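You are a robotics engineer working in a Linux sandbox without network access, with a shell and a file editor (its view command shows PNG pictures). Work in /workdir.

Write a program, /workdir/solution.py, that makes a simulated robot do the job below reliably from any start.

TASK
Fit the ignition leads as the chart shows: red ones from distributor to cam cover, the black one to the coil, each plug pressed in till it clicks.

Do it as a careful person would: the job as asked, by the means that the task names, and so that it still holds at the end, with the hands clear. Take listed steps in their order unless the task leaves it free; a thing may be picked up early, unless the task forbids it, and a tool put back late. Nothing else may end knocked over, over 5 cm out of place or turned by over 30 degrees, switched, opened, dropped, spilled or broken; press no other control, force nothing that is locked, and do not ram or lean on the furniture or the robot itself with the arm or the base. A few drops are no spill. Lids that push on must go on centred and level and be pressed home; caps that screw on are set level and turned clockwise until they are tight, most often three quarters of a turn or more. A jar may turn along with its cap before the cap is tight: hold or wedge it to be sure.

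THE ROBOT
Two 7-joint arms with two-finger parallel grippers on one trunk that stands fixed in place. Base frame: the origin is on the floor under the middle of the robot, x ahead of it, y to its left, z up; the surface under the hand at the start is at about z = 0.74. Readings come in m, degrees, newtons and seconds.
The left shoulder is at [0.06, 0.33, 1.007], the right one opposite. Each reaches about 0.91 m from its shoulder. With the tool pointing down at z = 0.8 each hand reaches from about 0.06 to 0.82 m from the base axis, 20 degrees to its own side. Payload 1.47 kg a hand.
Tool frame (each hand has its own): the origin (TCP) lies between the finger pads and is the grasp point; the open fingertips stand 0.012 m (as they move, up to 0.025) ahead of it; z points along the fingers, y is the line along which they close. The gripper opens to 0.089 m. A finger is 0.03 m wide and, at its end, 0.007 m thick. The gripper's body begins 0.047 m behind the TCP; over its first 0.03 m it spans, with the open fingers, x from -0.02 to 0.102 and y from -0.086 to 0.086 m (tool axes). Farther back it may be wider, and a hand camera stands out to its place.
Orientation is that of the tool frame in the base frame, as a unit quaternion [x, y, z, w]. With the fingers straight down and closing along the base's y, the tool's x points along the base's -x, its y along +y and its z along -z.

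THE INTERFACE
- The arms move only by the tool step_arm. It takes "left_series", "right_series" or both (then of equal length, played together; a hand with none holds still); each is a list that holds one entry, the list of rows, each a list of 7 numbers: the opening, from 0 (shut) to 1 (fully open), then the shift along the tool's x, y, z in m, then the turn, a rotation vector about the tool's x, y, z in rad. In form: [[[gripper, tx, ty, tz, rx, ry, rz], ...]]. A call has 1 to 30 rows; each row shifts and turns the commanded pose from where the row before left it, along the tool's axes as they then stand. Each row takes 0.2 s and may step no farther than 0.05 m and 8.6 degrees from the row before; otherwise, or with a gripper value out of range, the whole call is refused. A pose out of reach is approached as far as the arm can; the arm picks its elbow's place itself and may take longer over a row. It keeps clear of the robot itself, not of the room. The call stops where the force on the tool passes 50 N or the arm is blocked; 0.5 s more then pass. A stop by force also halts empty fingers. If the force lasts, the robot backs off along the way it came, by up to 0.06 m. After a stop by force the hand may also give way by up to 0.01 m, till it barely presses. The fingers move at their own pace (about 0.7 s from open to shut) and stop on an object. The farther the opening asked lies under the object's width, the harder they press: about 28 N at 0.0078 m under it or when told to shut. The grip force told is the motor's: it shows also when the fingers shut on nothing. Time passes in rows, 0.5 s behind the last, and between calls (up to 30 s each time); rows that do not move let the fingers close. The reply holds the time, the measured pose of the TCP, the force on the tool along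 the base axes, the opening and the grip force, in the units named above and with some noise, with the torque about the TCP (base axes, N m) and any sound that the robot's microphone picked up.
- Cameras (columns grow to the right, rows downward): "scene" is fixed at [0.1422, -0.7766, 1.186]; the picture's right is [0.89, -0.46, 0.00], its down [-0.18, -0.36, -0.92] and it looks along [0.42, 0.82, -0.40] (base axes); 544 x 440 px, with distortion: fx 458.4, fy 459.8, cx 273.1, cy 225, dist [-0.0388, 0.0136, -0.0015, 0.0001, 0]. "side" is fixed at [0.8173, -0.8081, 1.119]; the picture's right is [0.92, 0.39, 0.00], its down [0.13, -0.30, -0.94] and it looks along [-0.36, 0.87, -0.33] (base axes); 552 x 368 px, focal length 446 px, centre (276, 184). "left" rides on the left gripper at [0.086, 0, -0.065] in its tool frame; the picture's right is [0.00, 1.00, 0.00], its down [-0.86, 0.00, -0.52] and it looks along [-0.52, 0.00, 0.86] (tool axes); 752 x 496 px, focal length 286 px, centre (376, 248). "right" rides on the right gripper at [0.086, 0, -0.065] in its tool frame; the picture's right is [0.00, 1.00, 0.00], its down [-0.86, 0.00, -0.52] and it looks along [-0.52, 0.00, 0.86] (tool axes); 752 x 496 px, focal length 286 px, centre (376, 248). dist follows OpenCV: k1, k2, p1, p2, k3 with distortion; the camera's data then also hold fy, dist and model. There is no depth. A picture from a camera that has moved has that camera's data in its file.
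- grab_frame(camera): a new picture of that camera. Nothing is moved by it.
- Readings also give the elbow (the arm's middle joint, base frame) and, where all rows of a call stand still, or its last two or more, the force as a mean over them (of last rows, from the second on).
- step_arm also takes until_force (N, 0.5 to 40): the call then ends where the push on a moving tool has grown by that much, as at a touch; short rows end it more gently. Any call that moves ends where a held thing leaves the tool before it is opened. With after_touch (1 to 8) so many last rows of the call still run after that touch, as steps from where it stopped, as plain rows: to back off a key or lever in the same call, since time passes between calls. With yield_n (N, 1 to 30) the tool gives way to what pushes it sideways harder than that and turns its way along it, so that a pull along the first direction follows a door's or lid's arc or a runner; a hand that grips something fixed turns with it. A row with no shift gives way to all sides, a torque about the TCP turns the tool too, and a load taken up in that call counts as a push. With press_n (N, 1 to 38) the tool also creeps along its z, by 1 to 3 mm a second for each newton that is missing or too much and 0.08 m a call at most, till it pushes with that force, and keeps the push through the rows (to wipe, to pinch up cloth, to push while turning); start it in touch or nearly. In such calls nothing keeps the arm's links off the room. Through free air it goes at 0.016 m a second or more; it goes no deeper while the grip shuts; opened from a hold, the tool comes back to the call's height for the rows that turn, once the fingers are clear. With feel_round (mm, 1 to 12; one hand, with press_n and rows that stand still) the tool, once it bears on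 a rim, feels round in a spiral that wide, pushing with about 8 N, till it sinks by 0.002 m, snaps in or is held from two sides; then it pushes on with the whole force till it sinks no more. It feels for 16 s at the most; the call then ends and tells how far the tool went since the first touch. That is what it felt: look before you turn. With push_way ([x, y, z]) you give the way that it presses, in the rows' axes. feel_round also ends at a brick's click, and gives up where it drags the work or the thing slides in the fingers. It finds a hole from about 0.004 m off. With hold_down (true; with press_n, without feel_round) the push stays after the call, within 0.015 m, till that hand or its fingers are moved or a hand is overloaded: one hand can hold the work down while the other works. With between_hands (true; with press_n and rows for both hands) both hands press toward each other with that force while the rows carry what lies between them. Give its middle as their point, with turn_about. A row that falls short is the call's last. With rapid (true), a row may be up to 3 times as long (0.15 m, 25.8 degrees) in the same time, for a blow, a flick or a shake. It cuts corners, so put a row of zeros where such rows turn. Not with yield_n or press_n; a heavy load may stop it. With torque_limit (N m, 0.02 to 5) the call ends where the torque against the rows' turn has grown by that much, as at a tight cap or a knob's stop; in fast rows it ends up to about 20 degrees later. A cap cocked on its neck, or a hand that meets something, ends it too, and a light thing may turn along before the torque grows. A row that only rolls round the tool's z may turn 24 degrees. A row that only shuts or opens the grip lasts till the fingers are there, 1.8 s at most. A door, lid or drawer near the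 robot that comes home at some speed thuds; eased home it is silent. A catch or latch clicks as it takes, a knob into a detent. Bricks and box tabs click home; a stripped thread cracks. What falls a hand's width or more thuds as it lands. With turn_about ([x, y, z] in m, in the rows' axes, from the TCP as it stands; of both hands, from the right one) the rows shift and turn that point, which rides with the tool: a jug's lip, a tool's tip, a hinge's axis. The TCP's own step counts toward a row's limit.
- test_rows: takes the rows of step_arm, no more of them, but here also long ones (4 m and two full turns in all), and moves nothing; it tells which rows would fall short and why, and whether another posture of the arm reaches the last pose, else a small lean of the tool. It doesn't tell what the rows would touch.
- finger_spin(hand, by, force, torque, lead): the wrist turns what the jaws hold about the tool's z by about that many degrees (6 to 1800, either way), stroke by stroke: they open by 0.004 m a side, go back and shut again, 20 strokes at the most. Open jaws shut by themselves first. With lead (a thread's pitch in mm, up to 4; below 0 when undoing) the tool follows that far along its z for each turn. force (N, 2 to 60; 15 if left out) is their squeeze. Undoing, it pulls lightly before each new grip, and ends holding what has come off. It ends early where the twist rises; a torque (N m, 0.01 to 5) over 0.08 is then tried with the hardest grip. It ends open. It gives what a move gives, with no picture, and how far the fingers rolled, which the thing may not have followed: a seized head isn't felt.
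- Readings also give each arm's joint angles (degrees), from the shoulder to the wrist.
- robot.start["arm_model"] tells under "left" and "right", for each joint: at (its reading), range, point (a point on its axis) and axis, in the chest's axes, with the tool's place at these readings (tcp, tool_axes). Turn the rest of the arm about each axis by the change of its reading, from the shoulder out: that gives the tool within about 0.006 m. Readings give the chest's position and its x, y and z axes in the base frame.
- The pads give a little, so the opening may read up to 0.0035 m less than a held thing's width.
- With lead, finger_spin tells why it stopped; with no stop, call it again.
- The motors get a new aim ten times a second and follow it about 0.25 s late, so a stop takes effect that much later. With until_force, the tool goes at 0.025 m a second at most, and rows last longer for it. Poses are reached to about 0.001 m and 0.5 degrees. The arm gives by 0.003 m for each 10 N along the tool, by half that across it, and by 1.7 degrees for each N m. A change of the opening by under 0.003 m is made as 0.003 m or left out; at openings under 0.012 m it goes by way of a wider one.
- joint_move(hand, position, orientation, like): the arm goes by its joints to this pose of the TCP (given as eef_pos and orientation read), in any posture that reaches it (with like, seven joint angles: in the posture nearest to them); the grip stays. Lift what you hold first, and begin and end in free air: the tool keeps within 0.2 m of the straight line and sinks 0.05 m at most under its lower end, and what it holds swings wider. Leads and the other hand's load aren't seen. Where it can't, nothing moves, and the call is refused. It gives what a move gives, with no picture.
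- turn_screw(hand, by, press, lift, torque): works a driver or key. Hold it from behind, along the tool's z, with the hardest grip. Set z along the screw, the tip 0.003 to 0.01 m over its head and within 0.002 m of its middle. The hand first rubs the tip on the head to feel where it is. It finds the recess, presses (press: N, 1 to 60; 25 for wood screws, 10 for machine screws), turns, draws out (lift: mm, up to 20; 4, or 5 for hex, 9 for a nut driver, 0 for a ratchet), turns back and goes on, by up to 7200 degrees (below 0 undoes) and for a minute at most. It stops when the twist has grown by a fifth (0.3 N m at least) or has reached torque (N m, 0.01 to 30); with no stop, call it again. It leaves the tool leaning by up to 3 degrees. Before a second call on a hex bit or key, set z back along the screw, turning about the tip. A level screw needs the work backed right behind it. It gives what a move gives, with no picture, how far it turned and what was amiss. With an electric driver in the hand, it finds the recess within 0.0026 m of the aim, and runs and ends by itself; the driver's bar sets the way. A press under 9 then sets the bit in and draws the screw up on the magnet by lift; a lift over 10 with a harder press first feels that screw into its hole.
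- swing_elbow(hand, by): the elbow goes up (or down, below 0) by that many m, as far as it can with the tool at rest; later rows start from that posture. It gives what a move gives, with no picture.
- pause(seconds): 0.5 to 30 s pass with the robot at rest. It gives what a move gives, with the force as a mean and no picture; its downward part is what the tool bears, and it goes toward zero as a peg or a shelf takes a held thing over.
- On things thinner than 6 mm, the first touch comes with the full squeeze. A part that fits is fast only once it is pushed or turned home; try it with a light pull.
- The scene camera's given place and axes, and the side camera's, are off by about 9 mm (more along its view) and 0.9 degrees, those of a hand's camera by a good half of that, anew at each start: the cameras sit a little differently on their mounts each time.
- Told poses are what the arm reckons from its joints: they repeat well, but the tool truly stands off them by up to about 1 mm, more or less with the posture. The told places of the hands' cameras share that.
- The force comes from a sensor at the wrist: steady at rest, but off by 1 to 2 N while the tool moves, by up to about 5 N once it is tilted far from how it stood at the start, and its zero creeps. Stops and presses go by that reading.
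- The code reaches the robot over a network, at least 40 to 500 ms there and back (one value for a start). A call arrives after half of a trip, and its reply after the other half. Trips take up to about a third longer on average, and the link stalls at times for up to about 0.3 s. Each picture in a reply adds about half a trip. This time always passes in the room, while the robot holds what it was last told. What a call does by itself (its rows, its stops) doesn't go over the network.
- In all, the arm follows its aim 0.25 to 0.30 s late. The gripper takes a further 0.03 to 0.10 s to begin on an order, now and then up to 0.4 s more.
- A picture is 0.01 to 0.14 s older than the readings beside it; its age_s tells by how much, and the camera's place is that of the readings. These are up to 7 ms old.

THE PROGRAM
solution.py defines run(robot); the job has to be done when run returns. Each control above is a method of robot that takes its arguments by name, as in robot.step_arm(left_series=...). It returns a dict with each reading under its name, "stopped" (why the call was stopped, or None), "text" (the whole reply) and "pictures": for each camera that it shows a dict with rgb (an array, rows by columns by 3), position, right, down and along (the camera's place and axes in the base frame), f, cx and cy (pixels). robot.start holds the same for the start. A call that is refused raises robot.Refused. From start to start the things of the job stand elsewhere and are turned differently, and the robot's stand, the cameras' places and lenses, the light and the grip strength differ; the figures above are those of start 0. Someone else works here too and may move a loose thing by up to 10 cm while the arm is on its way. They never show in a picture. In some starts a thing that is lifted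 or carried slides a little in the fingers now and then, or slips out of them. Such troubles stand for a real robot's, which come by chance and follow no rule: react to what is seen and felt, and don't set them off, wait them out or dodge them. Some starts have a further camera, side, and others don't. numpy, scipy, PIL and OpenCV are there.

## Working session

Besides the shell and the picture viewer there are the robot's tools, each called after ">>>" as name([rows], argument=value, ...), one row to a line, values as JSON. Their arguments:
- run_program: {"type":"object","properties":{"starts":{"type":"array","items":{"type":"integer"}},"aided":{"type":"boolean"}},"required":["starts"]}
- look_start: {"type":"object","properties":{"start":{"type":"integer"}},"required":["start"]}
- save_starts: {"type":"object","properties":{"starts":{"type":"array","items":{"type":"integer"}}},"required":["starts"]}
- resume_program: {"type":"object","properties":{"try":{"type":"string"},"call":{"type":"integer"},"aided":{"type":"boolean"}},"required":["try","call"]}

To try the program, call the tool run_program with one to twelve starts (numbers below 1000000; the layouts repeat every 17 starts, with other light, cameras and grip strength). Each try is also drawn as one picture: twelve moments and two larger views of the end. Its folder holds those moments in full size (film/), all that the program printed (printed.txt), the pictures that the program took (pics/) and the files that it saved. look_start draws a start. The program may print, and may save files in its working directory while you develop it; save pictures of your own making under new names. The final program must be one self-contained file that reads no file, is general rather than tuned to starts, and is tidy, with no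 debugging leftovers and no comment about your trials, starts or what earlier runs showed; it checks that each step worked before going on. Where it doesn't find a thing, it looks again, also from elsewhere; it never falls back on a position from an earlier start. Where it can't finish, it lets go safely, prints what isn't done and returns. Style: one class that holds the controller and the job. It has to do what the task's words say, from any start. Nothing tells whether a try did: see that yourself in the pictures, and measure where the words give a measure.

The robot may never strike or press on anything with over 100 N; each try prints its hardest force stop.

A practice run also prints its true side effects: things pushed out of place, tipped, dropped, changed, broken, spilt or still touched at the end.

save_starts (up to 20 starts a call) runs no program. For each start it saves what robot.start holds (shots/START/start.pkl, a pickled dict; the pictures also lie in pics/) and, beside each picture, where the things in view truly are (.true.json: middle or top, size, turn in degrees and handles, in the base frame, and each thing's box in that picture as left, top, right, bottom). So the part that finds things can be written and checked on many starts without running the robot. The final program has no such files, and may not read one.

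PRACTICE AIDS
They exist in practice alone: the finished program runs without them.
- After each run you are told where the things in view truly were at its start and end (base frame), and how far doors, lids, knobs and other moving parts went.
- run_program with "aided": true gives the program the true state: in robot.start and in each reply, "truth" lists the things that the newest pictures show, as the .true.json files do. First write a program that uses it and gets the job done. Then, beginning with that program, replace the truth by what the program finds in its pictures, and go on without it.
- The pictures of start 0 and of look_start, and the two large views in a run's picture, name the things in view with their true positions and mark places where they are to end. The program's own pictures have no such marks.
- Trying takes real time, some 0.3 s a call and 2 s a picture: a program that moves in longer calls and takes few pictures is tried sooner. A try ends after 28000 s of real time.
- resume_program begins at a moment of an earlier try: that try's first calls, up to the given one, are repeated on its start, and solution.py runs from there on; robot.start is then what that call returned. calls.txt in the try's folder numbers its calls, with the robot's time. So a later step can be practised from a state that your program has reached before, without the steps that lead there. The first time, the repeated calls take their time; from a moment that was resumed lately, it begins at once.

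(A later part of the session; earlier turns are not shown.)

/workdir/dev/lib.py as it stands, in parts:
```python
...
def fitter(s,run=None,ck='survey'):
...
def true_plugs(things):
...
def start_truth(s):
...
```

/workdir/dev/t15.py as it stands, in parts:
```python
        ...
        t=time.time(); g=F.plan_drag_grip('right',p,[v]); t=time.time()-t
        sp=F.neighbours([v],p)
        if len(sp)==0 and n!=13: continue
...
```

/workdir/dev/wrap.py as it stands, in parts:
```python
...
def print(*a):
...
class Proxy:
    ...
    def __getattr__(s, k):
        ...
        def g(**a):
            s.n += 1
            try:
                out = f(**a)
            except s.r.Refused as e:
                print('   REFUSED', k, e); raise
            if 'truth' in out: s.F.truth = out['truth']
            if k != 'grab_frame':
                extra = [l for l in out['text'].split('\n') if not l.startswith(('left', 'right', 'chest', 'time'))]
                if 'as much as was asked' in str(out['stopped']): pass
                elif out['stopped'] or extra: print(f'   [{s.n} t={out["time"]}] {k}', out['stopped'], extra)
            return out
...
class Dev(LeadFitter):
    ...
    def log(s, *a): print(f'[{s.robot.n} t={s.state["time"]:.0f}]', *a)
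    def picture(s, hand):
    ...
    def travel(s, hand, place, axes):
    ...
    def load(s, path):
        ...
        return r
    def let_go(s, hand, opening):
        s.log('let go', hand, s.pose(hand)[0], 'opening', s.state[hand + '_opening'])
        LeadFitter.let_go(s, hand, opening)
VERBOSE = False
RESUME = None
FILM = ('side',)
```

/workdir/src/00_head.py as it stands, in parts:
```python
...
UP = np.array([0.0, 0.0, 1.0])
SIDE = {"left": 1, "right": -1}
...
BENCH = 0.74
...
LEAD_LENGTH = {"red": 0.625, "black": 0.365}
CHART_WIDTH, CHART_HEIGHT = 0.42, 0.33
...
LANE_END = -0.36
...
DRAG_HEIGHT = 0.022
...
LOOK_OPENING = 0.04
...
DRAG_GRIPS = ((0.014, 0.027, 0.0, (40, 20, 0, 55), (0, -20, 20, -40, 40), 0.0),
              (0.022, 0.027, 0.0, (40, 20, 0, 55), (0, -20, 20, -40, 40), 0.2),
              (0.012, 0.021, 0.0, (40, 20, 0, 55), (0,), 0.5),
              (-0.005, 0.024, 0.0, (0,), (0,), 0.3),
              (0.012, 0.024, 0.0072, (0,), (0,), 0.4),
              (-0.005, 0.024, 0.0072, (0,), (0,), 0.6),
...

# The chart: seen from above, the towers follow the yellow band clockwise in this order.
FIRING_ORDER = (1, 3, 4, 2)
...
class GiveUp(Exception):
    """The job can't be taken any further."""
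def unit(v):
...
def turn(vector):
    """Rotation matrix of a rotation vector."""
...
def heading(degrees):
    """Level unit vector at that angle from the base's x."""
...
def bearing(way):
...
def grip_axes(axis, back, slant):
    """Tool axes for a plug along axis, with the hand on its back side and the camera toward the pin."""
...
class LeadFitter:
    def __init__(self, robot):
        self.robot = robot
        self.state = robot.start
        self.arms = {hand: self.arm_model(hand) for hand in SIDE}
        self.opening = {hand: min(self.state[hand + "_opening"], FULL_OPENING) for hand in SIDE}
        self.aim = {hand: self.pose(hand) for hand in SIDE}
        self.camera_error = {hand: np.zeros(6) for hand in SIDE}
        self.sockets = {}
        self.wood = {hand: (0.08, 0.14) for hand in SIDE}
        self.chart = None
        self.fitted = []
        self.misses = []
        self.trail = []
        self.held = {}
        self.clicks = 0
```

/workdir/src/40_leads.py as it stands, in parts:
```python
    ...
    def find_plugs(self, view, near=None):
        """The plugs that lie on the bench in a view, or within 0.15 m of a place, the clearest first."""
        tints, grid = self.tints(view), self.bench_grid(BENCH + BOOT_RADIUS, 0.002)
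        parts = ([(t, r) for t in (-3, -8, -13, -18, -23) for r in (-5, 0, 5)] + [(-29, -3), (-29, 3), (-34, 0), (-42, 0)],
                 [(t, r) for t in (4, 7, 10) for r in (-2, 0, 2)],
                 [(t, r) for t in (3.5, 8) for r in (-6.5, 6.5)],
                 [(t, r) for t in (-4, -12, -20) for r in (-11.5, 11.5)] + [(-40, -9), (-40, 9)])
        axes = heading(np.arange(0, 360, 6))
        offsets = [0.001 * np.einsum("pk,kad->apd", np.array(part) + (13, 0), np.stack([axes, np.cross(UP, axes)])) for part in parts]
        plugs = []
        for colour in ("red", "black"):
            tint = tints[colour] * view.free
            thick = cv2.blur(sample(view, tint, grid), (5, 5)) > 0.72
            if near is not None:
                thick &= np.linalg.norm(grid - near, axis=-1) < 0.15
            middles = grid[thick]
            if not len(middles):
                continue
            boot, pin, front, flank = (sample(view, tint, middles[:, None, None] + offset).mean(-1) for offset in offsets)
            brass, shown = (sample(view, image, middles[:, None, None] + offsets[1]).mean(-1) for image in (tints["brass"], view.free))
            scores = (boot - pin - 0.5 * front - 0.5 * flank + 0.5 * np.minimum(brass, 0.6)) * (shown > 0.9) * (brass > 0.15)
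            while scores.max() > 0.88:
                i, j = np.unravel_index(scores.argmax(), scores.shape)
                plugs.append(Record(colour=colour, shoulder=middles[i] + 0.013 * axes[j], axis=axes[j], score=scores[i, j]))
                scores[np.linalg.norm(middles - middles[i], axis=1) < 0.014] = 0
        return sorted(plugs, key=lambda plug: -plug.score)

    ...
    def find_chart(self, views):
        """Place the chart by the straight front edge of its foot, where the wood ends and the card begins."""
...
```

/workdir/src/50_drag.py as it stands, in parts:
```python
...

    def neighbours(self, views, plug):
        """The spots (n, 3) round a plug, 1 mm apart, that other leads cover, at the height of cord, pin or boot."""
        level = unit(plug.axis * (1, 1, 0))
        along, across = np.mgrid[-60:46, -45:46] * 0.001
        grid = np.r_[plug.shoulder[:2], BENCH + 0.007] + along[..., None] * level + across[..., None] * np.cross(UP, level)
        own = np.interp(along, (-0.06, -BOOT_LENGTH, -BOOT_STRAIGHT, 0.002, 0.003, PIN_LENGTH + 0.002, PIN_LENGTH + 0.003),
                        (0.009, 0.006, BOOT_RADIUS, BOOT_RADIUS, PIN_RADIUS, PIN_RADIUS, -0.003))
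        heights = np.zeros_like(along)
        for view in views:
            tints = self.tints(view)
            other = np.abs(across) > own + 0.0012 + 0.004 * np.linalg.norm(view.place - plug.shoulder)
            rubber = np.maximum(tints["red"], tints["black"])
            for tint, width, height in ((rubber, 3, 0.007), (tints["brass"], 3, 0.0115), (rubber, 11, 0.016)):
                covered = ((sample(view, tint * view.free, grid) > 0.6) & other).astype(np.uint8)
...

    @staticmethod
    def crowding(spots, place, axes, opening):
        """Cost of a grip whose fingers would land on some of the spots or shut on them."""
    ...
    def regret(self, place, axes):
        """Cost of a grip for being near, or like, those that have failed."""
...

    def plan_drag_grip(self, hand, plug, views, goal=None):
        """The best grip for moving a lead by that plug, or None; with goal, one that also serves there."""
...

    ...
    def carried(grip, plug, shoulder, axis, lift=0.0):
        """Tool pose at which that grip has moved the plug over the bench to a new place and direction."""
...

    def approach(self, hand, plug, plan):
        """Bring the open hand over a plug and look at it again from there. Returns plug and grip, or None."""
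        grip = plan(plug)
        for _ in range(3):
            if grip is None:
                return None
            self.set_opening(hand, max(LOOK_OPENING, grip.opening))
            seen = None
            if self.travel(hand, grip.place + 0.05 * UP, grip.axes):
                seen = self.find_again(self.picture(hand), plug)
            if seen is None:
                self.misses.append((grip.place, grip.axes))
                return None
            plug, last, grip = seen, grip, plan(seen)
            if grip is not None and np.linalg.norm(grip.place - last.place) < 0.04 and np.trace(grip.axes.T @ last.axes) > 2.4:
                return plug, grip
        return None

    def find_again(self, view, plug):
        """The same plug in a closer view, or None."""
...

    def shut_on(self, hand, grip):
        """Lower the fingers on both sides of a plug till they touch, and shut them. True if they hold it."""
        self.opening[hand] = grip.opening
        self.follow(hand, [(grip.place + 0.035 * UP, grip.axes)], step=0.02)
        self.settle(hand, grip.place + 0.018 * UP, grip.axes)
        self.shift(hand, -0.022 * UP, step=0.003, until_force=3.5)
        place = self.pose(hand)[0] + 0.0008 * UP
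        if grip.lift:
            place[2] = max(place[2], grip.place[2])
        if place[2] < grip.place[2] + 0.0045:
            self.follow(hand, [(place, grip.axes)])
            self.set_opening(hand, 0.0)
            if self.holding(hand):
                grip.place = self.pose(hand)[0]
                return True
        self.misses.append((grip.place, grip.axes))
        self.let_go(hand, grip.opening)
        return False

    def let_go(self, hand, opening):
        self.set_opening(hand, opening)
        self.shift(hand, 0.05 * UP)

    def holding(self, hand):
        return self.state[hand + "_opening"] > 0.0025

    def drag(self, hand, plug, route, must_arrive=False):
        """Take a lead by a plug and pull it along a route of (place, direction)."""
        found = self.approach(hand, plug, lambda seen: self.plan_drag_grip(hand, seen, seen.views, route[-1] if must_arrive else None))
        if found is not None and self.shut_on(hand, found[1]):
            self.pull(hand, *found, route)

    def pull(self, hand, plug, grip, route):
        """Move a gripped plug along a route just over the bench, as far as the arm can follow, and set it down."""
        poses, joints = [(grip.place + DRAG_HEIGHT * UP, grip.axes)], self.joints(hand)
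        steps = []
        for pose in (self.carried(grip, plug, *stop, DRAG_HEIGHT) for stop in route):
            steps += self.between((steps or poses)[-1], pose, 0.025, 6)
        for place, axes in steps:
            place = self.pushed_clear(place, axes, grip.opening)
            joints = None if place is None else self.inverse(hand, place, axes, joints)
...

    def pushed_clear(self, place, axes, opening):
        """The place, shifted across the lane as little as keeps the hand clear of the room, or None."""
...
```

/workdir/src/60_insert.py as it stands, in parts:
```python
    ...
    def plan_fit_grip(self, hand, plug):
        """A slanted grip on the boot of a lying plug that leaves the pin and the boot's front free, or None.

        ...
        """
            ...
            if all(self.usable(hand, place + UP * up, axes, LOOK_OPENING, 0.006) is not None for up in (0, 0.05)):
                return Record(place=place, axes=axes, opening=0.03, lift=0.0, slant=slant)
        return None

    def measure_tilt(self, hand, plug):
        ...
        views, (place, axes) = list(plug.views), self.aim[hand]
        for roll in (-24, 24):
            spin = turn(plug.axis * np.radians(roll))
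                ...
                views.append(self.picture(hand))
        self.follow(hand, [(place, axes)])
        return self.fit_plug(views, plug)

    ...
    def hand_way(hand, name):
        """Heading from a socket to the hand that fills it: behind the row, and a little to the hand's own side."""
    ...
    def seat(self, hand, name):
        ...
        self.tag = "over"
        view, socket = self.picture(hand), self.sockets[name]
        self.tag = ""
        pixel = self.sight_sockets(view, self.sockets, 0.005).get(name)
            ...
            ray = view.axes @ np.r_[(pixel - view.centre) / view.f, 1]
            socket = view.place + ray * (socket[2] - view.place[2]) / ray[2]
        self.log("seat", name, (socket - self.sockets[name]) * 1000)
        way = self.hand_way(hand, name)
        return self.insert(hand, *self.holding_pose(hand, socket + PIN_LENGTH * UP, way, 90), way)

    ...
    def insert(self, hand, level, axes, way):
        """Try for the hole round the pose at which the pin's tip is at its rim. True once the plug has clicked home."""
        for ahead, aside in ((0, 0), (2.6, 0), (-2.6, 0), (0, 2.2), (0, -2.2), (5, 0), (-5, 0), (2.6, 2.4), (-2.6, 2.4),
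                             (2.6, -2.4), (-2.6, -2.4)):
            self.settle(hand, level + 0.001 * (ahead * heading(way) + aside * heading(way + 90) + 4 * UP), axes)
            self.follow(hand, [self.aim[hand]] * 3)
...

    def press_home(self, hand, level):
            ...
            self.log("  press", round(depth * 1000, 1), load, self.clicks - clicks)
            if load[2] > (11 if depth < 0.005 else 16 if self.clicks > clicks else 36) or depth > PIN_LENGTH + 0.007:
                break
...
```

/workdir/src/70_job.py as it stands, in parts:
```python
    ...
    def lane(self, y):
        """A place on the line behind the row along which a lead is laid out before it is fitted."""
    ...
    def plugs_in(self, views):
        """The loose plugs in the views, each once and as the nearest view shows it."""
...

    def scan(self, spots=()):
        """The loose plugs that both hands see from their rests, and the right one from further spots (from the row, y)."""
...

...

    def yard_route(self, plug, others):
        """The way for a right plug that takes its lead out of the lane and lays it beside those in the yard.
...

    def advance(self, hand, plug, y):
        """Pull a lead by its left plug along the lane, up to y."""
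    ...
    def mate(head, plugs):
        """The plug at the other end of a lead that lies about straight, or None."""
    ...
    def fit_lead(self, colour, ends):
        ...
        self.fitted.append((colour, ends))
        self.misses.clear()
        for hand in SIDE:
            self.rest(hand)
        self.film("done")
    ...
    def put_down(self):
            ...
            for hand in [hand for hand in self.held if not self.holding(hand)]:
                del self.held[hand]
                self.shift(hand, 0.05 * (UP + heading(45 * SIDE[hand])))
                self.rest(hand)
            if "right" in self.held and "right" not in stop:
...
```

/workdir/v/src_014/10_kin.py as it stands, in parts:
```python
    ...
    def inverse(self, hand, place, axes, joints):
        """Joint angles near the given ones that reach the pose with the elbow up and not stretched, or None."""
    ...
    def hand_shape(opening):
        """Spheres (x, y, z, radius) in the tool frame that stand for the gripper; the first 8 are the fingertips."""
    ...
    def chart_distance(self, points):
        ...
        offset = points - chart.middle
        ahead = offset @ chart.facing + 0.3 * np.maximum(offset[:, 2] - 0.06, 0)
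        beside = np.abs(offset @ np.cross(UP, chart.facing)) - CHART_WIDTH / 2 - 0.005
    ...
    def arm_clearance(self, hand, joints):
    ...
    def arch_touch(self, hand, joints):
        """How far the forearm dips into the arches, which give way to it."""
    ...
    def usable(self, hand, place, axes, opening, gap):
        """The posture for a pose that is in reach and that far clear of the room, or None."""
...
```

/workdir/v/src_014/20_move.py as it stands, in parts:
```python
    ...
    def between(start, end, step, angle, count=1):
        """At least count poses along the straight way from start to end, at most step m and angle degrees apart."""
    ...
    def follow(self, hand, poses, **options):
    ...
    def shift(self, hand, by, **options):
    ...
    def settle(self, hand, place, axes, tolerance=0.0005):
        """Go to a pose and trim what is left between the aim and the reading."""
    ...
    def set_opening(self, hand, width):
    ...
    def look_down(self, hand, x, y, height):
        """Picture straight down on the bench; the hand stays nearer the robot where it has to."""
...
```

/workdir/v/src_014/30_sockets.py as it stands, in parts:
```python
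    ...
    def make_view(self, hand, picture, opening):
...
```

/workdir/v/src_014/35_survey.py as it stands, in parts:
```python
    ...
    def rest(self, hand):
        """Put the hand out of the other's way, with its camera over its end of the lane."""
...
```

```bash
cd /workdir; python3 - <<'EOF'
p='/workdir/src/10_kin.py'; s=open(p).read()
s=s.replace("ahead = offset @ chart.facing + 0.3 * np.maximum(offset[:, 2] - 0.06, 0)","ahead = offset @ chart.facing + np.interp(offset[:, 2], (0.0, 0.01, 0.056, CHART_HEIGHT), (0.0, 0.005, 0.005, 0.115))")
open(p,'w').write(s)

p='/workdir/src/40_leads.py'; s=open(p).read()
s=s.replace('''                scores[np.linalg.norm(middles - middles[i], axis=1) < 0.014] = 0
''','''                offsets_to = middles - middles[i]
                scores[np.hypot(offsets_to @ axes[j] / 0.03, offsets_to @ np.cross(UP, axes[j]) / 0.012) < 1] = 0
''').replace("offsets_to","gaps")
open(p,'w').write(s)

p='/workdir/src/50_drag.py'; s=open(p).read()
a=s.index('    def plan_drag_grip'); b=s.index('    @staticmethod\n    def carried')
s=s[:a]+'''    def plan_drag_grip(self, hand, plug, route=()):
        """The best grip for moving a lead by that plug, or None; one that also serves along the route is preferred."""
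        grips, level, spots = [], unit(plug.axis * (1, 1, 0)), self.neighbours(plug)
        for behind, narrow, lift, slants, yaws, price in DRAG_GRIPS:
            for slant, yaw, roll, flip in itertools.product(slants, yaws, (0,) if lift else (0, -10, 10, -20, 20, -30, 30), (1, -1)):
                way = flip * turn(UP * np.radians(yaw)) @ level
                lean = turn(way * np.radians(roll))
                axes, opening, across = lean @ grip_axes(way, UP, slant), narrow + 0.0004 * abs(yaw), np.cross(UP, way)
                place = plug.shoulder - behind * level - way * 0.009 * slant / 55
                place[2] = BENCH + lift - (self.hand_shape(opening)[:8, :3] @ axes[2]).min()
                place += across * (lean[:, 2] @ across) / lean[2, 2] * (place[2] - plug.shoulder[2])
                cost = price + abs(slant - 40) / 60 + (yaw / 30) ** 2 + abs(roll) / 12 + (flip < 0) * 0.8
                cost += self.crowding(spots, place, axes, opening) + self.regret(place, axes)
                grips.append(Record(place=place, axes=axes, away=lean[:, 2], opening=opening, lift=lift, cost=cost))
        best = None
        for grip in sorted(grips, key=lambda grip: grip.cost):
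            if best is not None and grip.cost > best.cost:
                break
            joints = self.usable(hand, grip.place, grip.axes, grip.opening, 0.005)
            if joints is None or self.usable(hand, grip.place + 0.05 * grip.away, grip.axes, LOOK_OPENING, 0.004) is None:
                continue
            short = [self.usable(hand, *self.carried(grip, plug, *stop, DRAG_HEIGHT), grip.opening, -0.02) is None for stop in route]
            grip.cost += 25 * self.arch_touch(hand, joints) + 3 * sum(short[:-1]) + (3 if hand == "left" else 0.8) * sum(short[-1:])
            if best is None or grip.cost < best.cost:
                best = grip
        return best

'''+s[b:]
s=s.replace("def neighbours(self, views, plug):","def neighbours(self, plug):").replace('''        heights = np.zeros_like(along)
        for view in views:''','''        heights = np.zeros_like(along)
        for view in plug.views:''')
a=s.index('    def approach'); b=s.index('    def find_again')
s=s[:a]+'''    def approach(self, hand, plug, plan):
        """Bring the open hand over a plug and look at it again from there. Returns plug and grip, or None."""
        grip = tried = plan(plug)
        for _ in range(3):
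            if grip is None:
                break
            self.set_opening(hand, max(LOOK_OPENING, grip.opening))
            tried = grip
            if not self.travel(hand, grip.place + 0.05 * grip.away, grip.axes):
                break
            plug = self.find_again(self.picture(hand), plug)
            grip = plug and plan(plug)
            if grip and np.linalg.norm(grip.place - tried.place) < 0.04 and np.trace(grip.axes.T @ tried.axes) > 2.4:
                return plug, grip
        if tried is not None:
            self.misses.append((tried.place, tried.axes))
        return None

'''+s[b:]
a=s.index('    def shut_on'); b=s.index('    def pushed_clear')
s=s[:a]+'''    def shut_on(self, hand, grip):
        """Lower the fingers on both sides of a plug till they touch, and shut them. True if they hold it."""
        self.follow(hand, [(grip.place + 0.05 * grip.away, grip.axes)], step=0.02)
        self.opening[hand] = grip.opening
        self.settle(hand, grip.place + 0.018 * grip.away, grip.axes)
        self.shift(hand, -0.022 * grip.away, step=0.003, until_force=3.5)
        place = self.pose(hand)[0] + 0.0008 * UP
        if grip.lift:
            place[2] = max(place[2], grip.place[2])
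        if place[2] < grip.place[2] + 0.0045:
            self.follow(hand, [(place, grip.axes)])
            self.set_opening(hand, 0.0)
            if self.holding(hand):
                grip.place = self.pose(hand)[0]
                return True
        self.misses.append((grip.place, grip.axes))
        self.let_go(hand, grip.opening, grip.away)
        return False

    def let_go(self, hand, opening, away=UP):
        self.set_opening(hand, opening)
        self.shift(hand, 0.05 * away)

    def holding(self, hand):
        return self.state[hand + "_opening"] > 0.0025

    def take(self, hand, plug, route=()):
        """Grip a plug for moving its lead along a route of (place, direction). Returns plug and grip, or None."""
        found = self.approach(hand, plug, lambda seen: self.plan_drag_grip(hand, seen, route))
        return found if found is not None and self.shut_on(hand, found[1]) else None

    def drag(self, hand, plug, route, gently=False):
        """Pull a lead by a plug along a route, just over the bench and as far as the arm can follow. True if it moved."""
        found = self.take(hand, plug, route)
        if found is None:
            return False
        plug, grip = found
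        poses, steps, joints = [(grip.place + DRAG_HEIGHT * grip.away, grip.axes)], [], self.joints(hand)
        for pose in (self.carried(grip, plug, *stop, DRAG_HEIGHT) for stop in route):
            steps += self.between((steps or poses)[-1], pose, 0.025, 6)
        for place, axes in steps:
            place = self.pushed_clear(place, axes, grip.opening)
            joints = None if place is None else self.inverse(hand, place, axes, joints)
            if joints is None or self.arm_clearance(hand, joints) < 0:
                break
            poses.append((place, axes))
        self.follow(hand, poses, step=0.045, angle=8, **({"until_force": 9} if gently or self.snagged else {}))
        moved = np.linalg.norm(self.pose(hand)[0] - poses[0][0]) > 0.6 * np.linalg.norm(steps[-1][0] - poses[0][0]) - 0.005
        if not moved:
            self.misses.append((grip.place, grip.axes))
        self.shift(hand, (grip.place[2] + 0.003 - self.aim[hand][0][2]) * UP, step=0.006, until_force=4)
        self.let_go(hand, max(grip.opening + 0.004, 0.024))
        return moved

'''+s[b:]
open(p,'w').write(s)

p='/workdir/src/00_head.py'; s=open(p).read()
s=s.replace("        self.trail = []\n","        self.trail = []\n        self.snagged = False\n")
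s=s.replace('''# The chart: seen''','''# Where the pin is tried, in mm toward the hand and across. The cord's spring tips the pin a little toward the hand.
PROBES = ((-1, 0), (-3.2, 0), (1.2, 0), (-1, 1.9), (-1, -1.9), (-5.4, 0), (3.4, 0), (-3.2, 2), (-3.2, -2), (1.2, 2), (1.2, -2))

# The chart: seen''')
open(p,'w').write(s)

p='/workdir/src/60_insert.py'; s=open(p).read()
s=s.replace("return Record(place=place, axes=axes, opening=0.03, lift=0.0, slant=slant)","return Record(place=place, axes=axes, away=UP, opening=0.03, lift=0.0, slant=slant)")
a=s.index('        for roll in (-24, 24):'); b=s.index('        self.follow(hand, [(place, axes)])\n        return self.fit_plug')
s=s[:a]+'''        for side in (-1, 1):
            for roll in (24, 17, 11):
                spin = turn(plug.axis * side * np.radians(roll))
                pose = plug.shoulder + spin @ (place - plug.shoulder), spin @ axes
                if self.usable(hand, *pose, self.opening[hand], 0.006) is not None:
                    self.follow(hand, [pose])
                    views.append(self.picture(hand))
                    break
'''+s[b:]
s=s.replace('''        for ahead, aside in ((0, 0), (2.6, 0), (-2.6, 0), (0, 2.2), (0, -2.2), (5, 0), (-5, 0), (2.6, 2.4), (-2.6, 2.4),
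                             (2.6, -2.4), (-2.6, -2.4)):
''','''        for ahead, aside in PROBES:
''')
s=s.replace("(11 if depth < 0.005 else 16 if self.clicks > clicks else 36)","(16 if self.clicks > clicks else 11 if depth < 0.0065 else 33)")
s=s.replace('''        view, socket = self.picture(hand), self.sockets[name]
''','''        view, socket, way = self.picture(hand), self.sockets[name], self.hand_way(hand, name)
''').replace('''            socket = view.place + ray * (socket[2] - view.place[2]) / ray[2]
''','''            off = view.place + ray * (socket[2] - view.place[2]) / ray[2] - socket
            socket = socket + off - 0.6 * heading(way) * (off @ heading(way))
''').replace('''        way = self.hand_way(hand, name)
        return self.insert''','''        return self.insert''')
open(p,'w').write(s)

p='/workdir/src/70_job.py'; s=open(p).read()
a=s.index('    def scan'); b=s.index('    def yard_route')
s=s[:a]+'''    def scan(self, thorough):
        """The loose plugs that both hands see from their rests and, if thorough, from further places."""
        for hand in SIDE:
            self.rest(hand)
        views = [self.picture(hand) for hand in SIDE]
        self.find_chart(views)
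        if thorough:
            row, middle = self.sockets["C"][:2]
            views += [self.look_down("right", row + x, y, 0.34) for x, y in ((0.03, -0.85), (0.15, -0.55), (0.15, middle - 0.05))]
        plugs = self.plugs_in([view for view in views if view is not None])
        self.log("scan", [(plug.colour[0], *plug.shoulder[:2].round(2).tolist(), round(bearing(plug.axis))) for plug in plugs])
        return plugs

    def best_drag(self, options):
        """The (hand, plug, route) that is easiest to do, of options (hand, plug, route, extra cost), or None."""
        grips = [self.plan_drag_grip(*option[:3]) for option in options]
        self.log("options", [(option[0], option[1].shoulder[:2].round(3).tolist(), grip and round(float(grip.cost), 1)) for grip, option in zip(grips, options)])
        costs = [(grip.cost + option[3], option[:3]) for grip, option in zip(grips, options) if grip is not None]
        return min(costs, key=lambda cost: cost[0])[1] if costs else None

    def drag_best(self, options):
        choice = self.best_drag(options)
        return choice is not None and self.drag(*choice)

'''+s[b:]
a=s.index('    def advance'); b=s.index('    @staticmethod\n    def mate')
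s=s[:a]+'''    def lane_route(self, plug, y):
        """The way for a left plug that pulls its lead along the lane, up to y."""
        entry = np.clip(plug.shoulder[1] + 0.08, self.sockets["coil"][1] - 0.1, y)
        return [(self.lane(entry), heading(85)), (self.lane(y), heading(90))]

    def return_route(self, plug):
        """A U-turn, after which the plug leads the other way."""
        side, (x, y) = np.sign(plug.axis[1]), plug.shoulder[:2]
        x = min(max(x, self.lane(0)[0] - 0.1), self.lane(0)[0] + 0.02)
        return [(np.array([x + out, y - side * back, 0]), heading(side * way))
                for out, back, way in ((0.02, 0.02, 20), (0.05, 0.14, -40), (0.04, 0.32, -60))]

    def parking_options(self, plugs, strays, keep):
        """Drags that take strays to the yard: the front ones first, the black one late, and the plug keep last of all."""
        return [("right", plug, self.yard_route(plug, plugs), 12 * plug.shoulder[0] + 1.5 * (plug.colour == "black") + 3 * (plug is keep))
                for plug in plugs if not self.points_left(plug) and plug.shoulder[1] > LANE_END - LEAD_LENGTH[plug.colour]
                and any(stray.colour == plug.colour for stray in strays)]

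    def part(self, head, options):
        """Hold one lead by its left plug while another, which has hooked onto it, is pulled away. True if that moved."""
        choice = self.best_drag(options)
        found = choice and self.take("left", head)
        if not found:
            return False
        moved = self.drag(*choice, gently=True)
        self.let_go("left", max(found[1].opening + 0.004, 0.024), found[1].away)
        return moved

    def stir(self, plugs, awkward):
        """When the plain moves fail: take any of the awkward plugs to the yard, or turn its lead round. True if one moved."""
        options = [(hand, plug, self.return_route(plug), 1) for plug in awkward for hand in SIDE]
        options += [("right", plug, self.yard_route(plug, plugs), 0) for plug in awkward
                    if not self.points_left(plug) and plug.shoulder[1] > LANE_END - 0.2]
        return self.drag_best([(hand, plug, route, extra + 3 * (plug.shoulder[1] < LANE_END)) for hand, plug, route, extra in options])

    def lay_out(self, colour):
        """Get one lead of that colour to lie straight and alone in the lane; returns its left plug."""
        goal, handover = self.sockets["C"][1] + np.array([0.44 if colour == "red" else 0.31, 0.17])
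        fetched, failures = False, 0
        for _ in range(45):
            plugs = self.scan(thorough=failures > 0)
            heads = [plug for plug in plugs if plug.colour == colour and self.points_left(plug)]
            head = max(heads, key=lambda plug: plug.shoulder[1], default=None)
            tail = head and self.mate(head, plugs)
            strays = [plug for plug in plugs if plug.shoulder[1] > LANE_END and plug is not head and plug is not tail]
            handed = head is not None and head.shoulder[1] > handover - 0.06
            if failures % 3 == 2:
                done = self.stir(plugs, strays or [plug for plug in plugs if plug.colour == colour])
            elif strays and not (fetched and handed) and failures < 6:
                done = self.drag_best(self.parking_options(plugs, strays, None))
            elif not handed:
                fetched = done = self.drag_best([("right", plug, self.lane_route(plug, handover), -12 * plug.shoulder[:2].sum())
                                                 for plug in heads])
            elif head.shoulder[1] < goal - 0.04 or self.plan_fit_grip("left", head) is None:
                done = self.drag("left", head, self.lane_route(head, goal))
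            elif strays and failures < 6:
                done = self.part(head, self.parking_options(plugs, strays, tail))
            elif tail is not None and self.plan_fit_grip("right", tail) is None:
                done = self.drag("right", tail, [(self.lane(head.shoulder[1] - LEAD_LENGTH[colour] + 0.005), heading(-90))])
            elif tail is not None:
                self.rest("right")
                return head
            else:
                done = False
            failures = 0 if done else failures + 1
            if failures > 11:
                break
        raise GiveUp(f"no {colour} lead could be laid out")

    @staticmethod
    def points_left(plug):
        return plug.axis[1] > 0.2

'''+s[b:]
s=s.replace("        self.misses.clear()\n","        self.misses.clear()\n        self.snagged = False\n")
s=s.replace("                del self.held[hand]\n                self.shift","                del self.held[hand]\n                self.snagged = True\n                self.shift")
open(p,'w').write(s)

p='/workdir/dev/wrap.py'; s=open(p).read()
s=s.replace("            s.n += 1\n","            s.n += 1\n            if time.time() - T0 > LIMIT * 60: raise TimeoutError('dev limit')\n")
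s=s.replace("VERBOSE = False","VERBOSE = False\nT0 = time.time(); LIMIT = 42")
s=s.replace("def let_go(s, hand, opening):","def let_go(s, hand, opening, away=UP):").replace("LeadFitter.let_go(s, hand, opening)","LeadFitter.let_go(s, hand, opening, away)")
s=s.replace("extra = [l for l in out['text'].split('\\n') if not l.startswith(('left', 'right', 'chest', 'time'))]","extra = [l[:200] for l in out['text'].split('\\n') if not l.startswith(('left_', 'right_', 'chest', 'time'))]")
s=s.replace("if 'as much as was asked' in str(out['stopped']): pass","if 'as much as was asked' in str(out['stopped']) and a.get('until_force', 0) < 6: pass")
s=s.replace("    def let_go(s","""    def drag(s, hand, plug, route, gently=False):
        s.log('DRAG', sys._getframe(1).f_code.co_name, sys._getframe(2).f_code.co_name, hand, plug.colour, plug.shoulder[:2].round(2), '->', np.round(route[-1][0][:2], 2))
        r = LeadFitter.drag(s, hand, plug, route, gently)
        if not r: s.log('DRAG failed')
        return r
    def let_go(s""")
open(p,'w').write(s)
EOF
sed -i 's/plan_drag_grip(.right.,p,\[v\])/plan_drag_grip("right",p)/; s/F.neighbours(\[v\],p)/F.neighbours(p)/' dev/t15.py
./build.sh dev/m_a.py; python3 dev/t15.py | cut -c1-120 | sed -n 5,15p
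cat > dev/t20.py <<'EOF'
exec(open('/workdir/dev/lib.py').read())
for s in range(17):
    ck=glob.glob(f'/workdir/runs/010_start{s}/ckpt_survey.pkl')
    F=fitter(s); st=F.state
    vs=[F.make_view(h,st['pictures'][h],0.089) for h in SIDE]
    th=start_truth(s); P=true_plugs(th)
    if ck:
        d=pickle.load(open(ck[0],'rb')); F.sockets=d['sockets']; F.camera_error=d['camera_error']
        V=views(F,'010',s); F.find_chart([v for v in V if abs(v.place[2]-1.09)<0.06][:4])
    else: continue
    out=[]
    for p in P:
        if p.axis is None or p.axis[1]>0.2: continue
        p.axis=unit(p.axis*(1,1,0)); p.views=[]; t=time.time()
        g=F.plan_drag_grip('right',p,F.yard_route(p,[]))
        out.append((p.colour[0],round(float(p.shoulder[0]),2),g and round(float(g.cost),1),round(time.time()-t,1)))
    print(s,F.chart and F.chart.middle[:2],out)
EOF
python3 dev/t20.py
```

```text
1425 solution.py
5 59 red [ 0.4703 -0.4581  0.748 ] 8 (np.float64(0.0), 0.027, 0.0, 40, np.float64(-0.021)) 0.07
5 85 red [ 0.6139 -0.319   0.748 ] 618 (np.float64(1.27), 0.0125, 0.0, 0, np.float64(0.018)) 0.11
5 85 black [ 0.5926 -0.3009  0.748 ] 966 (np.float64(2.64), 0.035, 0.0, 28, np.float64(-0.022)) 0.15
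5 86 red [ 0.613  -0.3184  0.748 ] 573 (np.float64(1.27), 0.0125, 0.0, 0, np.float64(0.018)) 0.11
5 86 black [ 0.5925 -0.3022  0.748 ] 910 (np.float64(1.27), 0.0125, 0.0, 0, np.float64(0.018)) 0.14
13 42 red [ 0.448  -0.4553  0.748 ] 1327 (np.float64(2.31), 0.035, 0.0, 44, np.float64(-0.025)) 0.17
13 42 red [ 0.4353 -0.4356  0.748 ] 816 (np.float64(1.27), 0.0125, 0.0, 0, np.float64(0.018)) 0.13
13 42 red [ 0.4053 -0.4916  0.748 ] 2043 (np.float64(1.07), 0.024, 0.0072, 0, np.float64(-0.012)) 0.19
13 42 black [ 0.3293 -0.7236  0.748 ] 831 (np.float64(0.2), 0.027, 0.0, 40, np.float64(-0.029)) 0.12
13 43 red [ 0.4481 -0.4546  0.748 ] 1198 (np.float64(2.31), 0.035, 0.0, 44, np.float64(-0.025)) 0.15
13 43 red [ 0.433  -0.4345  0.748 ] 761 (np.float64(1.27), 0.0125, 0.0, 0, np.float64(0.018)) 0.12
0 [ 0.7978 -0.0872] [('r', 0.57, 0.7, 0.2), ('r', 0.57, 0.7, 0.2), ('r', 0.56, 0.7, 0.2), ('r', 0.63, 0.7, 0.2), ('b', 0.73, 0.0, 0.1)]
2 None [('r', 0.58, 0.8, 0.2), ('r', 0.52, 2.5, 0.2), ('r', 0.81, 0.8, 0.2), ('r', 0.66, 0.8, 0.2), ('b', 0.8, 0.4, 0.1)]
3 [ 0.7265 -0.0442] [('r', 0.63, 4.6, 1.0), ('r', 0.52, 0.8, 0.2), ('r', 0.6, 0.7, 0.2), ('r', 0.5, 1.1, 0.1), ('r', 0.67, 0.7, 0.2), ('b', 0.71, 1.3, 0.1)]
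5 [0.781  0.0931] [('r', 0.57, 0.8, 0.2), ('r', 0.61, 0.8, 0.2), ('r', 0.73, 0.8, 0.2), ('r', 0.66, 0.8, 0.2), ('b', 0.77, 0.4, 0.1)]
6 [ 0.8413 -0.1182] [('r', 0.48, 0.8, 0.2), ('r', 0.55, 1.2, 0.2), ('r', 0.59, 1.1, 0.2), ('r', 0.75, 0.9, 0.2), ('b', 0.69, 0.0, 0.1)]
8 [ 0.7021 -0.0607] [('r', 0.42, 0.0, 0.1), ('r', 0.46, 0.0, 0.1), ('r', 0.52, 0.0, 0.1), ('r', 0.59, 0.0, 0.1), ('b', 0.64, 1.3, 0.1)]
9 [0.834  0.0276] [('r', 0.52, 0.8, 0.2), ('r', 0.62, 0.8, 0.2), ('r', 0.68, 0.8, 0.2), ('r', 0.67, 0.8, 0.2), ('b', 0.73, 0.4, 0.1)]
10 [0.6979 0.0859] [('r', 0.39, 1.5, 0.2), ('r', 0.47, 0.0, 0.1), ('r', 0.53, 0.0, 0.1), ('r', 0.61, 0.0, 0.1), ('b', 0.57, 0.0, 0.1)]
13 [0.6587 0.196 ] [('r', 0.52, 0.0, 0.1), ('r', 0.52, 0.0, 0.1), ('r', 0.42, 3.5, 0.3), ('r', 0.68, 0.0, 0.1), ('b', 0.63, 0.0, 0.1)]
14 [0.6623 0.0614] [('r', 0.49, 0.0, 0.1), ('r', 0.4, 0.8, 0.1), ('r', 0.59, 0.0, 0.1), ('r', 0.65, 1.5, 0.2), ('b', 0.4, 0.3, 0.1)]
16 [0.8282 0.0506] [('r', 0.54, 0.8, 0.2), ('r', 0.53, 2.3, 0.3), ('r', 0.6, 0.8, 0.2), ('r', 0.67, 0.8, 0.2), ('b', 0.69, 0.0, 0.1)]
```

```bash
cd /workdir; ls; wc -l src/*.py dev/*.py; cat build.sh; cat dev/wrap.py dev/m_a.py dev/sum.sh
```

```text
__pycache__
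build.sh
crop.py
dev
mont.py
pics
runs
shots
solution.py
src
start0
v
   168 src/00_head.py
   138 src/10_kin.py
   126 src/20_move.py
   172 src/30_sockets.py
    56 src/35_survey.py
   153 src/40_leads.py
   156 src/50_drag.py
   142 src/60_insert.py
   212 src/70_job.py
    56 dev/base.py
    18 dev/e1.py
    17 dev/e2.py
    17 dev/e3.py
    22 dev/e4.py
    21 dev/e5.py
    32 dev/kin.py
    31 dev/lib.py
     9 dev/m_a.py
    11 dev/m_b.py
    11 dev/m_survey.py
    17 dev/mont.py
    13 dev/t1.py
     5 dev/t10.py
    17 dev/t11.py
    19 dev/t12.py
    18 dev/t13.py
    34 dev/t14.py
    22 dev/t15.py
     9 dev/t16.py
    18 dev/t17.py
    10 dev/t18.py
    22 dev/t19.py
    35 dev/t2.py
    17 dev/t20.py
    15 dev/t3.py
    14 dev/t4.py
     6 dev/t5.py
    17 dev/t6.py
    16 dev/t7.py
    16 dev/t8.py
    10 dev/t9.py
    40 dev/tri.py
    93 dev/wrap.py
  2051 total
#!/bin/bash
# usage: build.sh [dev main file]; without one, the final program
cd /workdir
if [ -n "$1" ]; then cat $(ls src/[0-8]*.py) dev/wrap.py "$@" > solution.py; else cat src/*.py > solution.py; fi
python3 -m py_compile solution.py && wc -l solution.py


# ======================= development only =======================
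import pickle, time, os, sys, traceback
np.set_printoptions(precision=4, suppress=True, linewidth=220)
_log = []
def print(*a):
    if not _log: _log.append(open('log.txt', 'w', buffering=1))
    _log[0].write(' '.join(map(str, a)) + '\n')
class Proxy:
    def __init__(s, r, F):
        s.r = r; s.F = F; s.start = r.start; s.Refused = r.Refused; s.n = 0
    def __getattr__(s, k):
        f = getattr(s.r, k)
        def g(**a):
            s.n += 1
            if time.time() - T0 > LIMIT * 60: raise TimeoutError('dev limit')
            try:
                out = f(**a)
            except s.r.Refused as e:
                print('   REFUSED', k, e); raise
            if 'truth' in out: s.F.truth = out['truth']
            if k != 'grab_frame':
                extra = [l[:200] for l in out['text'].split('\n') if not l.startswith(('left_', 'right_', 'chest', 'time'))]
                if 'as much as was asked' in str(out['stopped']) and a.get('until_force', 0) < 6: pass
                elif out['stopped'] or extra: print(f'   [{s.n} t={out["time"]}] {k}', out['stopped'], extra)
            return out
        return g
class Dev(LeadFitter):
    def __init__(s, robot):
        s.truth = robot.start.get('truth'); s.npic = 0; s.tag = ''
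        found = None
        if robot.start['time'] > 0:
            import glob
            for p in sorted(glob.glob('/workdir/runs/*/ckpt_*.pkl')):
                d = pickle.load(open(p, 'rb'))
                if abs(d.get('time', -9) - robot.start['time']) < 0.11 and all(np.linalg.norm(d['at'][h] - robot.start[h + '_eef_pos']) < 0.001 for h in SIDE): found = p
            found = found or RESUME
            s.arm_model = lambda hand: None
        LeadFitter.__init__(s, Proxy(robot, s))
        s.stage = ''
        if found:
            del s.arm_model
            s.load(found); s.stage = found.split('ckpt_')[1][:-4]; print('resumed', found)
    def log(s, *a): print(f'[{s.robot.n} t={s.state["time"]:.0f}]', *a)
    def picture(s, hand):
        v = LeadFitter.picture(s, hand); s.npic += 1
        d = dict(vars(v)); d['rgb'] = v.rgb.astype(np.uint8); d['truth'] = s.truth; d['tag'] = s.tag
        d['pose'] = s.pose(hand); d['held'] = s.held.get(hand); d['caller'] = [f.name for f in traceback.extract_stack()[-6:-1]]
        pickle.dump(d, open(f'view_{s.npic:03d}.pkl', 'wb'))
        cv2.imwrite(f'view_{s.npic:03d}.png', d['rgb'][..., ::-1])
        v.number = s.npic; s.log('pic', s.npic, hand, s.tag)
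        return v
    def shot(s, cam, name):
        cv2.imwrite(f'{name}_{cam}.png', s.robot.grab_frame(camera=cam)['pictures'][cam]['rgb'][..., ::-1])
    def film(s, name):
        s.nfilm = getattr(s, 'nfilm', 0) + 1
        for cam in FILM:
            try: s.shot(cam, f'f{s.nfilm:02d}_{name}')
            except s.robot.Refused: pass
    def calibrate(s, hand, views):
        t = time.time(); seen = LeadFitter.calibrate(s, hand, views)
        s.log('calib', hand, len(views), s.camera_error[hand] * 1000, len(seen), 'cpu', round(time.time() - t, 1))
        return seen
    def travel(s, hand, place, axes):
        ok = LeadFitter.travel(s, hand, place, axes)
        if not ok or VERBOSE: s.log('travel', hand, place, ok, np.degrees(s.joints(hand)).round(0), ((s.pose(hand)[0] - place) * 1000).round(1))
        return ok
    def save(s, name):
        d = {k: v for k, v in vars(s).items() if k not in ('robot', 'state')}; d['calls'] = s.robot.n; d['time'] = s.state['time']; d['at'] = {h: s.pose(h)[0] for h in SIDE}
        pickle.dump(d, open(f'ckpt_{name}.pkl', 'wb')); s.log('CHECKPOINT', name, 'calls', s.robot.n)
    def load(s, path):
        d = pickle.load(open(path, 'rb')); s.robot.n = d.pop('calls'); vars(s).update(d)
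    def shut_on(s, hand, grip):
        want = grip.place.copy(); r = LeadFitter.shut_on(s, hand, grip)
        s.log('take', hand, r, want, 'dz', round((grip.place[2] - want[2]) * 1000, 1), 'open', round(grip.opening, 4), 'lift', grip.lift, 'lean', round(90 - dip(grip.axes[:, 2])), 'cost', round(float(getattr(grip, 'cost', 0)), 2), '->', s.state[hand + '_opening'])
        return r
    def approach(s, hand, plug, plan):
        r = LeadFitter.approach(s, hand, plug, plan)
        s.log('approach', hand, plug.colour, plug.shoulder[:2], r and f'moved {np.linalg.norm(r[0].shoulder - plug.shoulder) * 1000:.0f} misfit {r[0].misfit:.3f}')
        return r
    def drag(s, hand, plug, route, gently=False):
        s.log('DRAG', sys._getframe(1).f_code.co_name, sys._getframe(2).f_code.co_name, hand, plug.colour, plug.shoulder[:2].round(2), '->', np.round(route[-1][0][:2], 2))
        r = LeadFitter.drag(s, hand, plug, route, gently)
        if not r: s.log('DRAG failed')
        return r
    def let_go(s, hand, opening, away=UP):
        s.log('let go', hand, s.pose(hand)[0], 'opening', s.state[hand + '_opening'])
        LeadFitter.let_go(s, hand, opening, away)
VERBOSE = False
T0 = time.time(); LIMIT = 42
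RESUME = None
FILM = ('side',)
def run(robot):
    F = Dev(robot)
    try:
        if not F.stage:
            F.survey(); F.save('survey')
        F.work()
        print('ALL DONE')
    except Exception:
        print(traceback.format_exc())
#!/bin/bash
# usage: sum.sh RUN START  -> brief of the log
grep -v "pic \|  press\|options\|let go\|heard: snap\|calib" /workdir/runs/$1_start$2/log.txt | sed "s/np.float64//g; s/array//g; s/'//g; s/, /,/g" | cut -c1-${3:-170}
```

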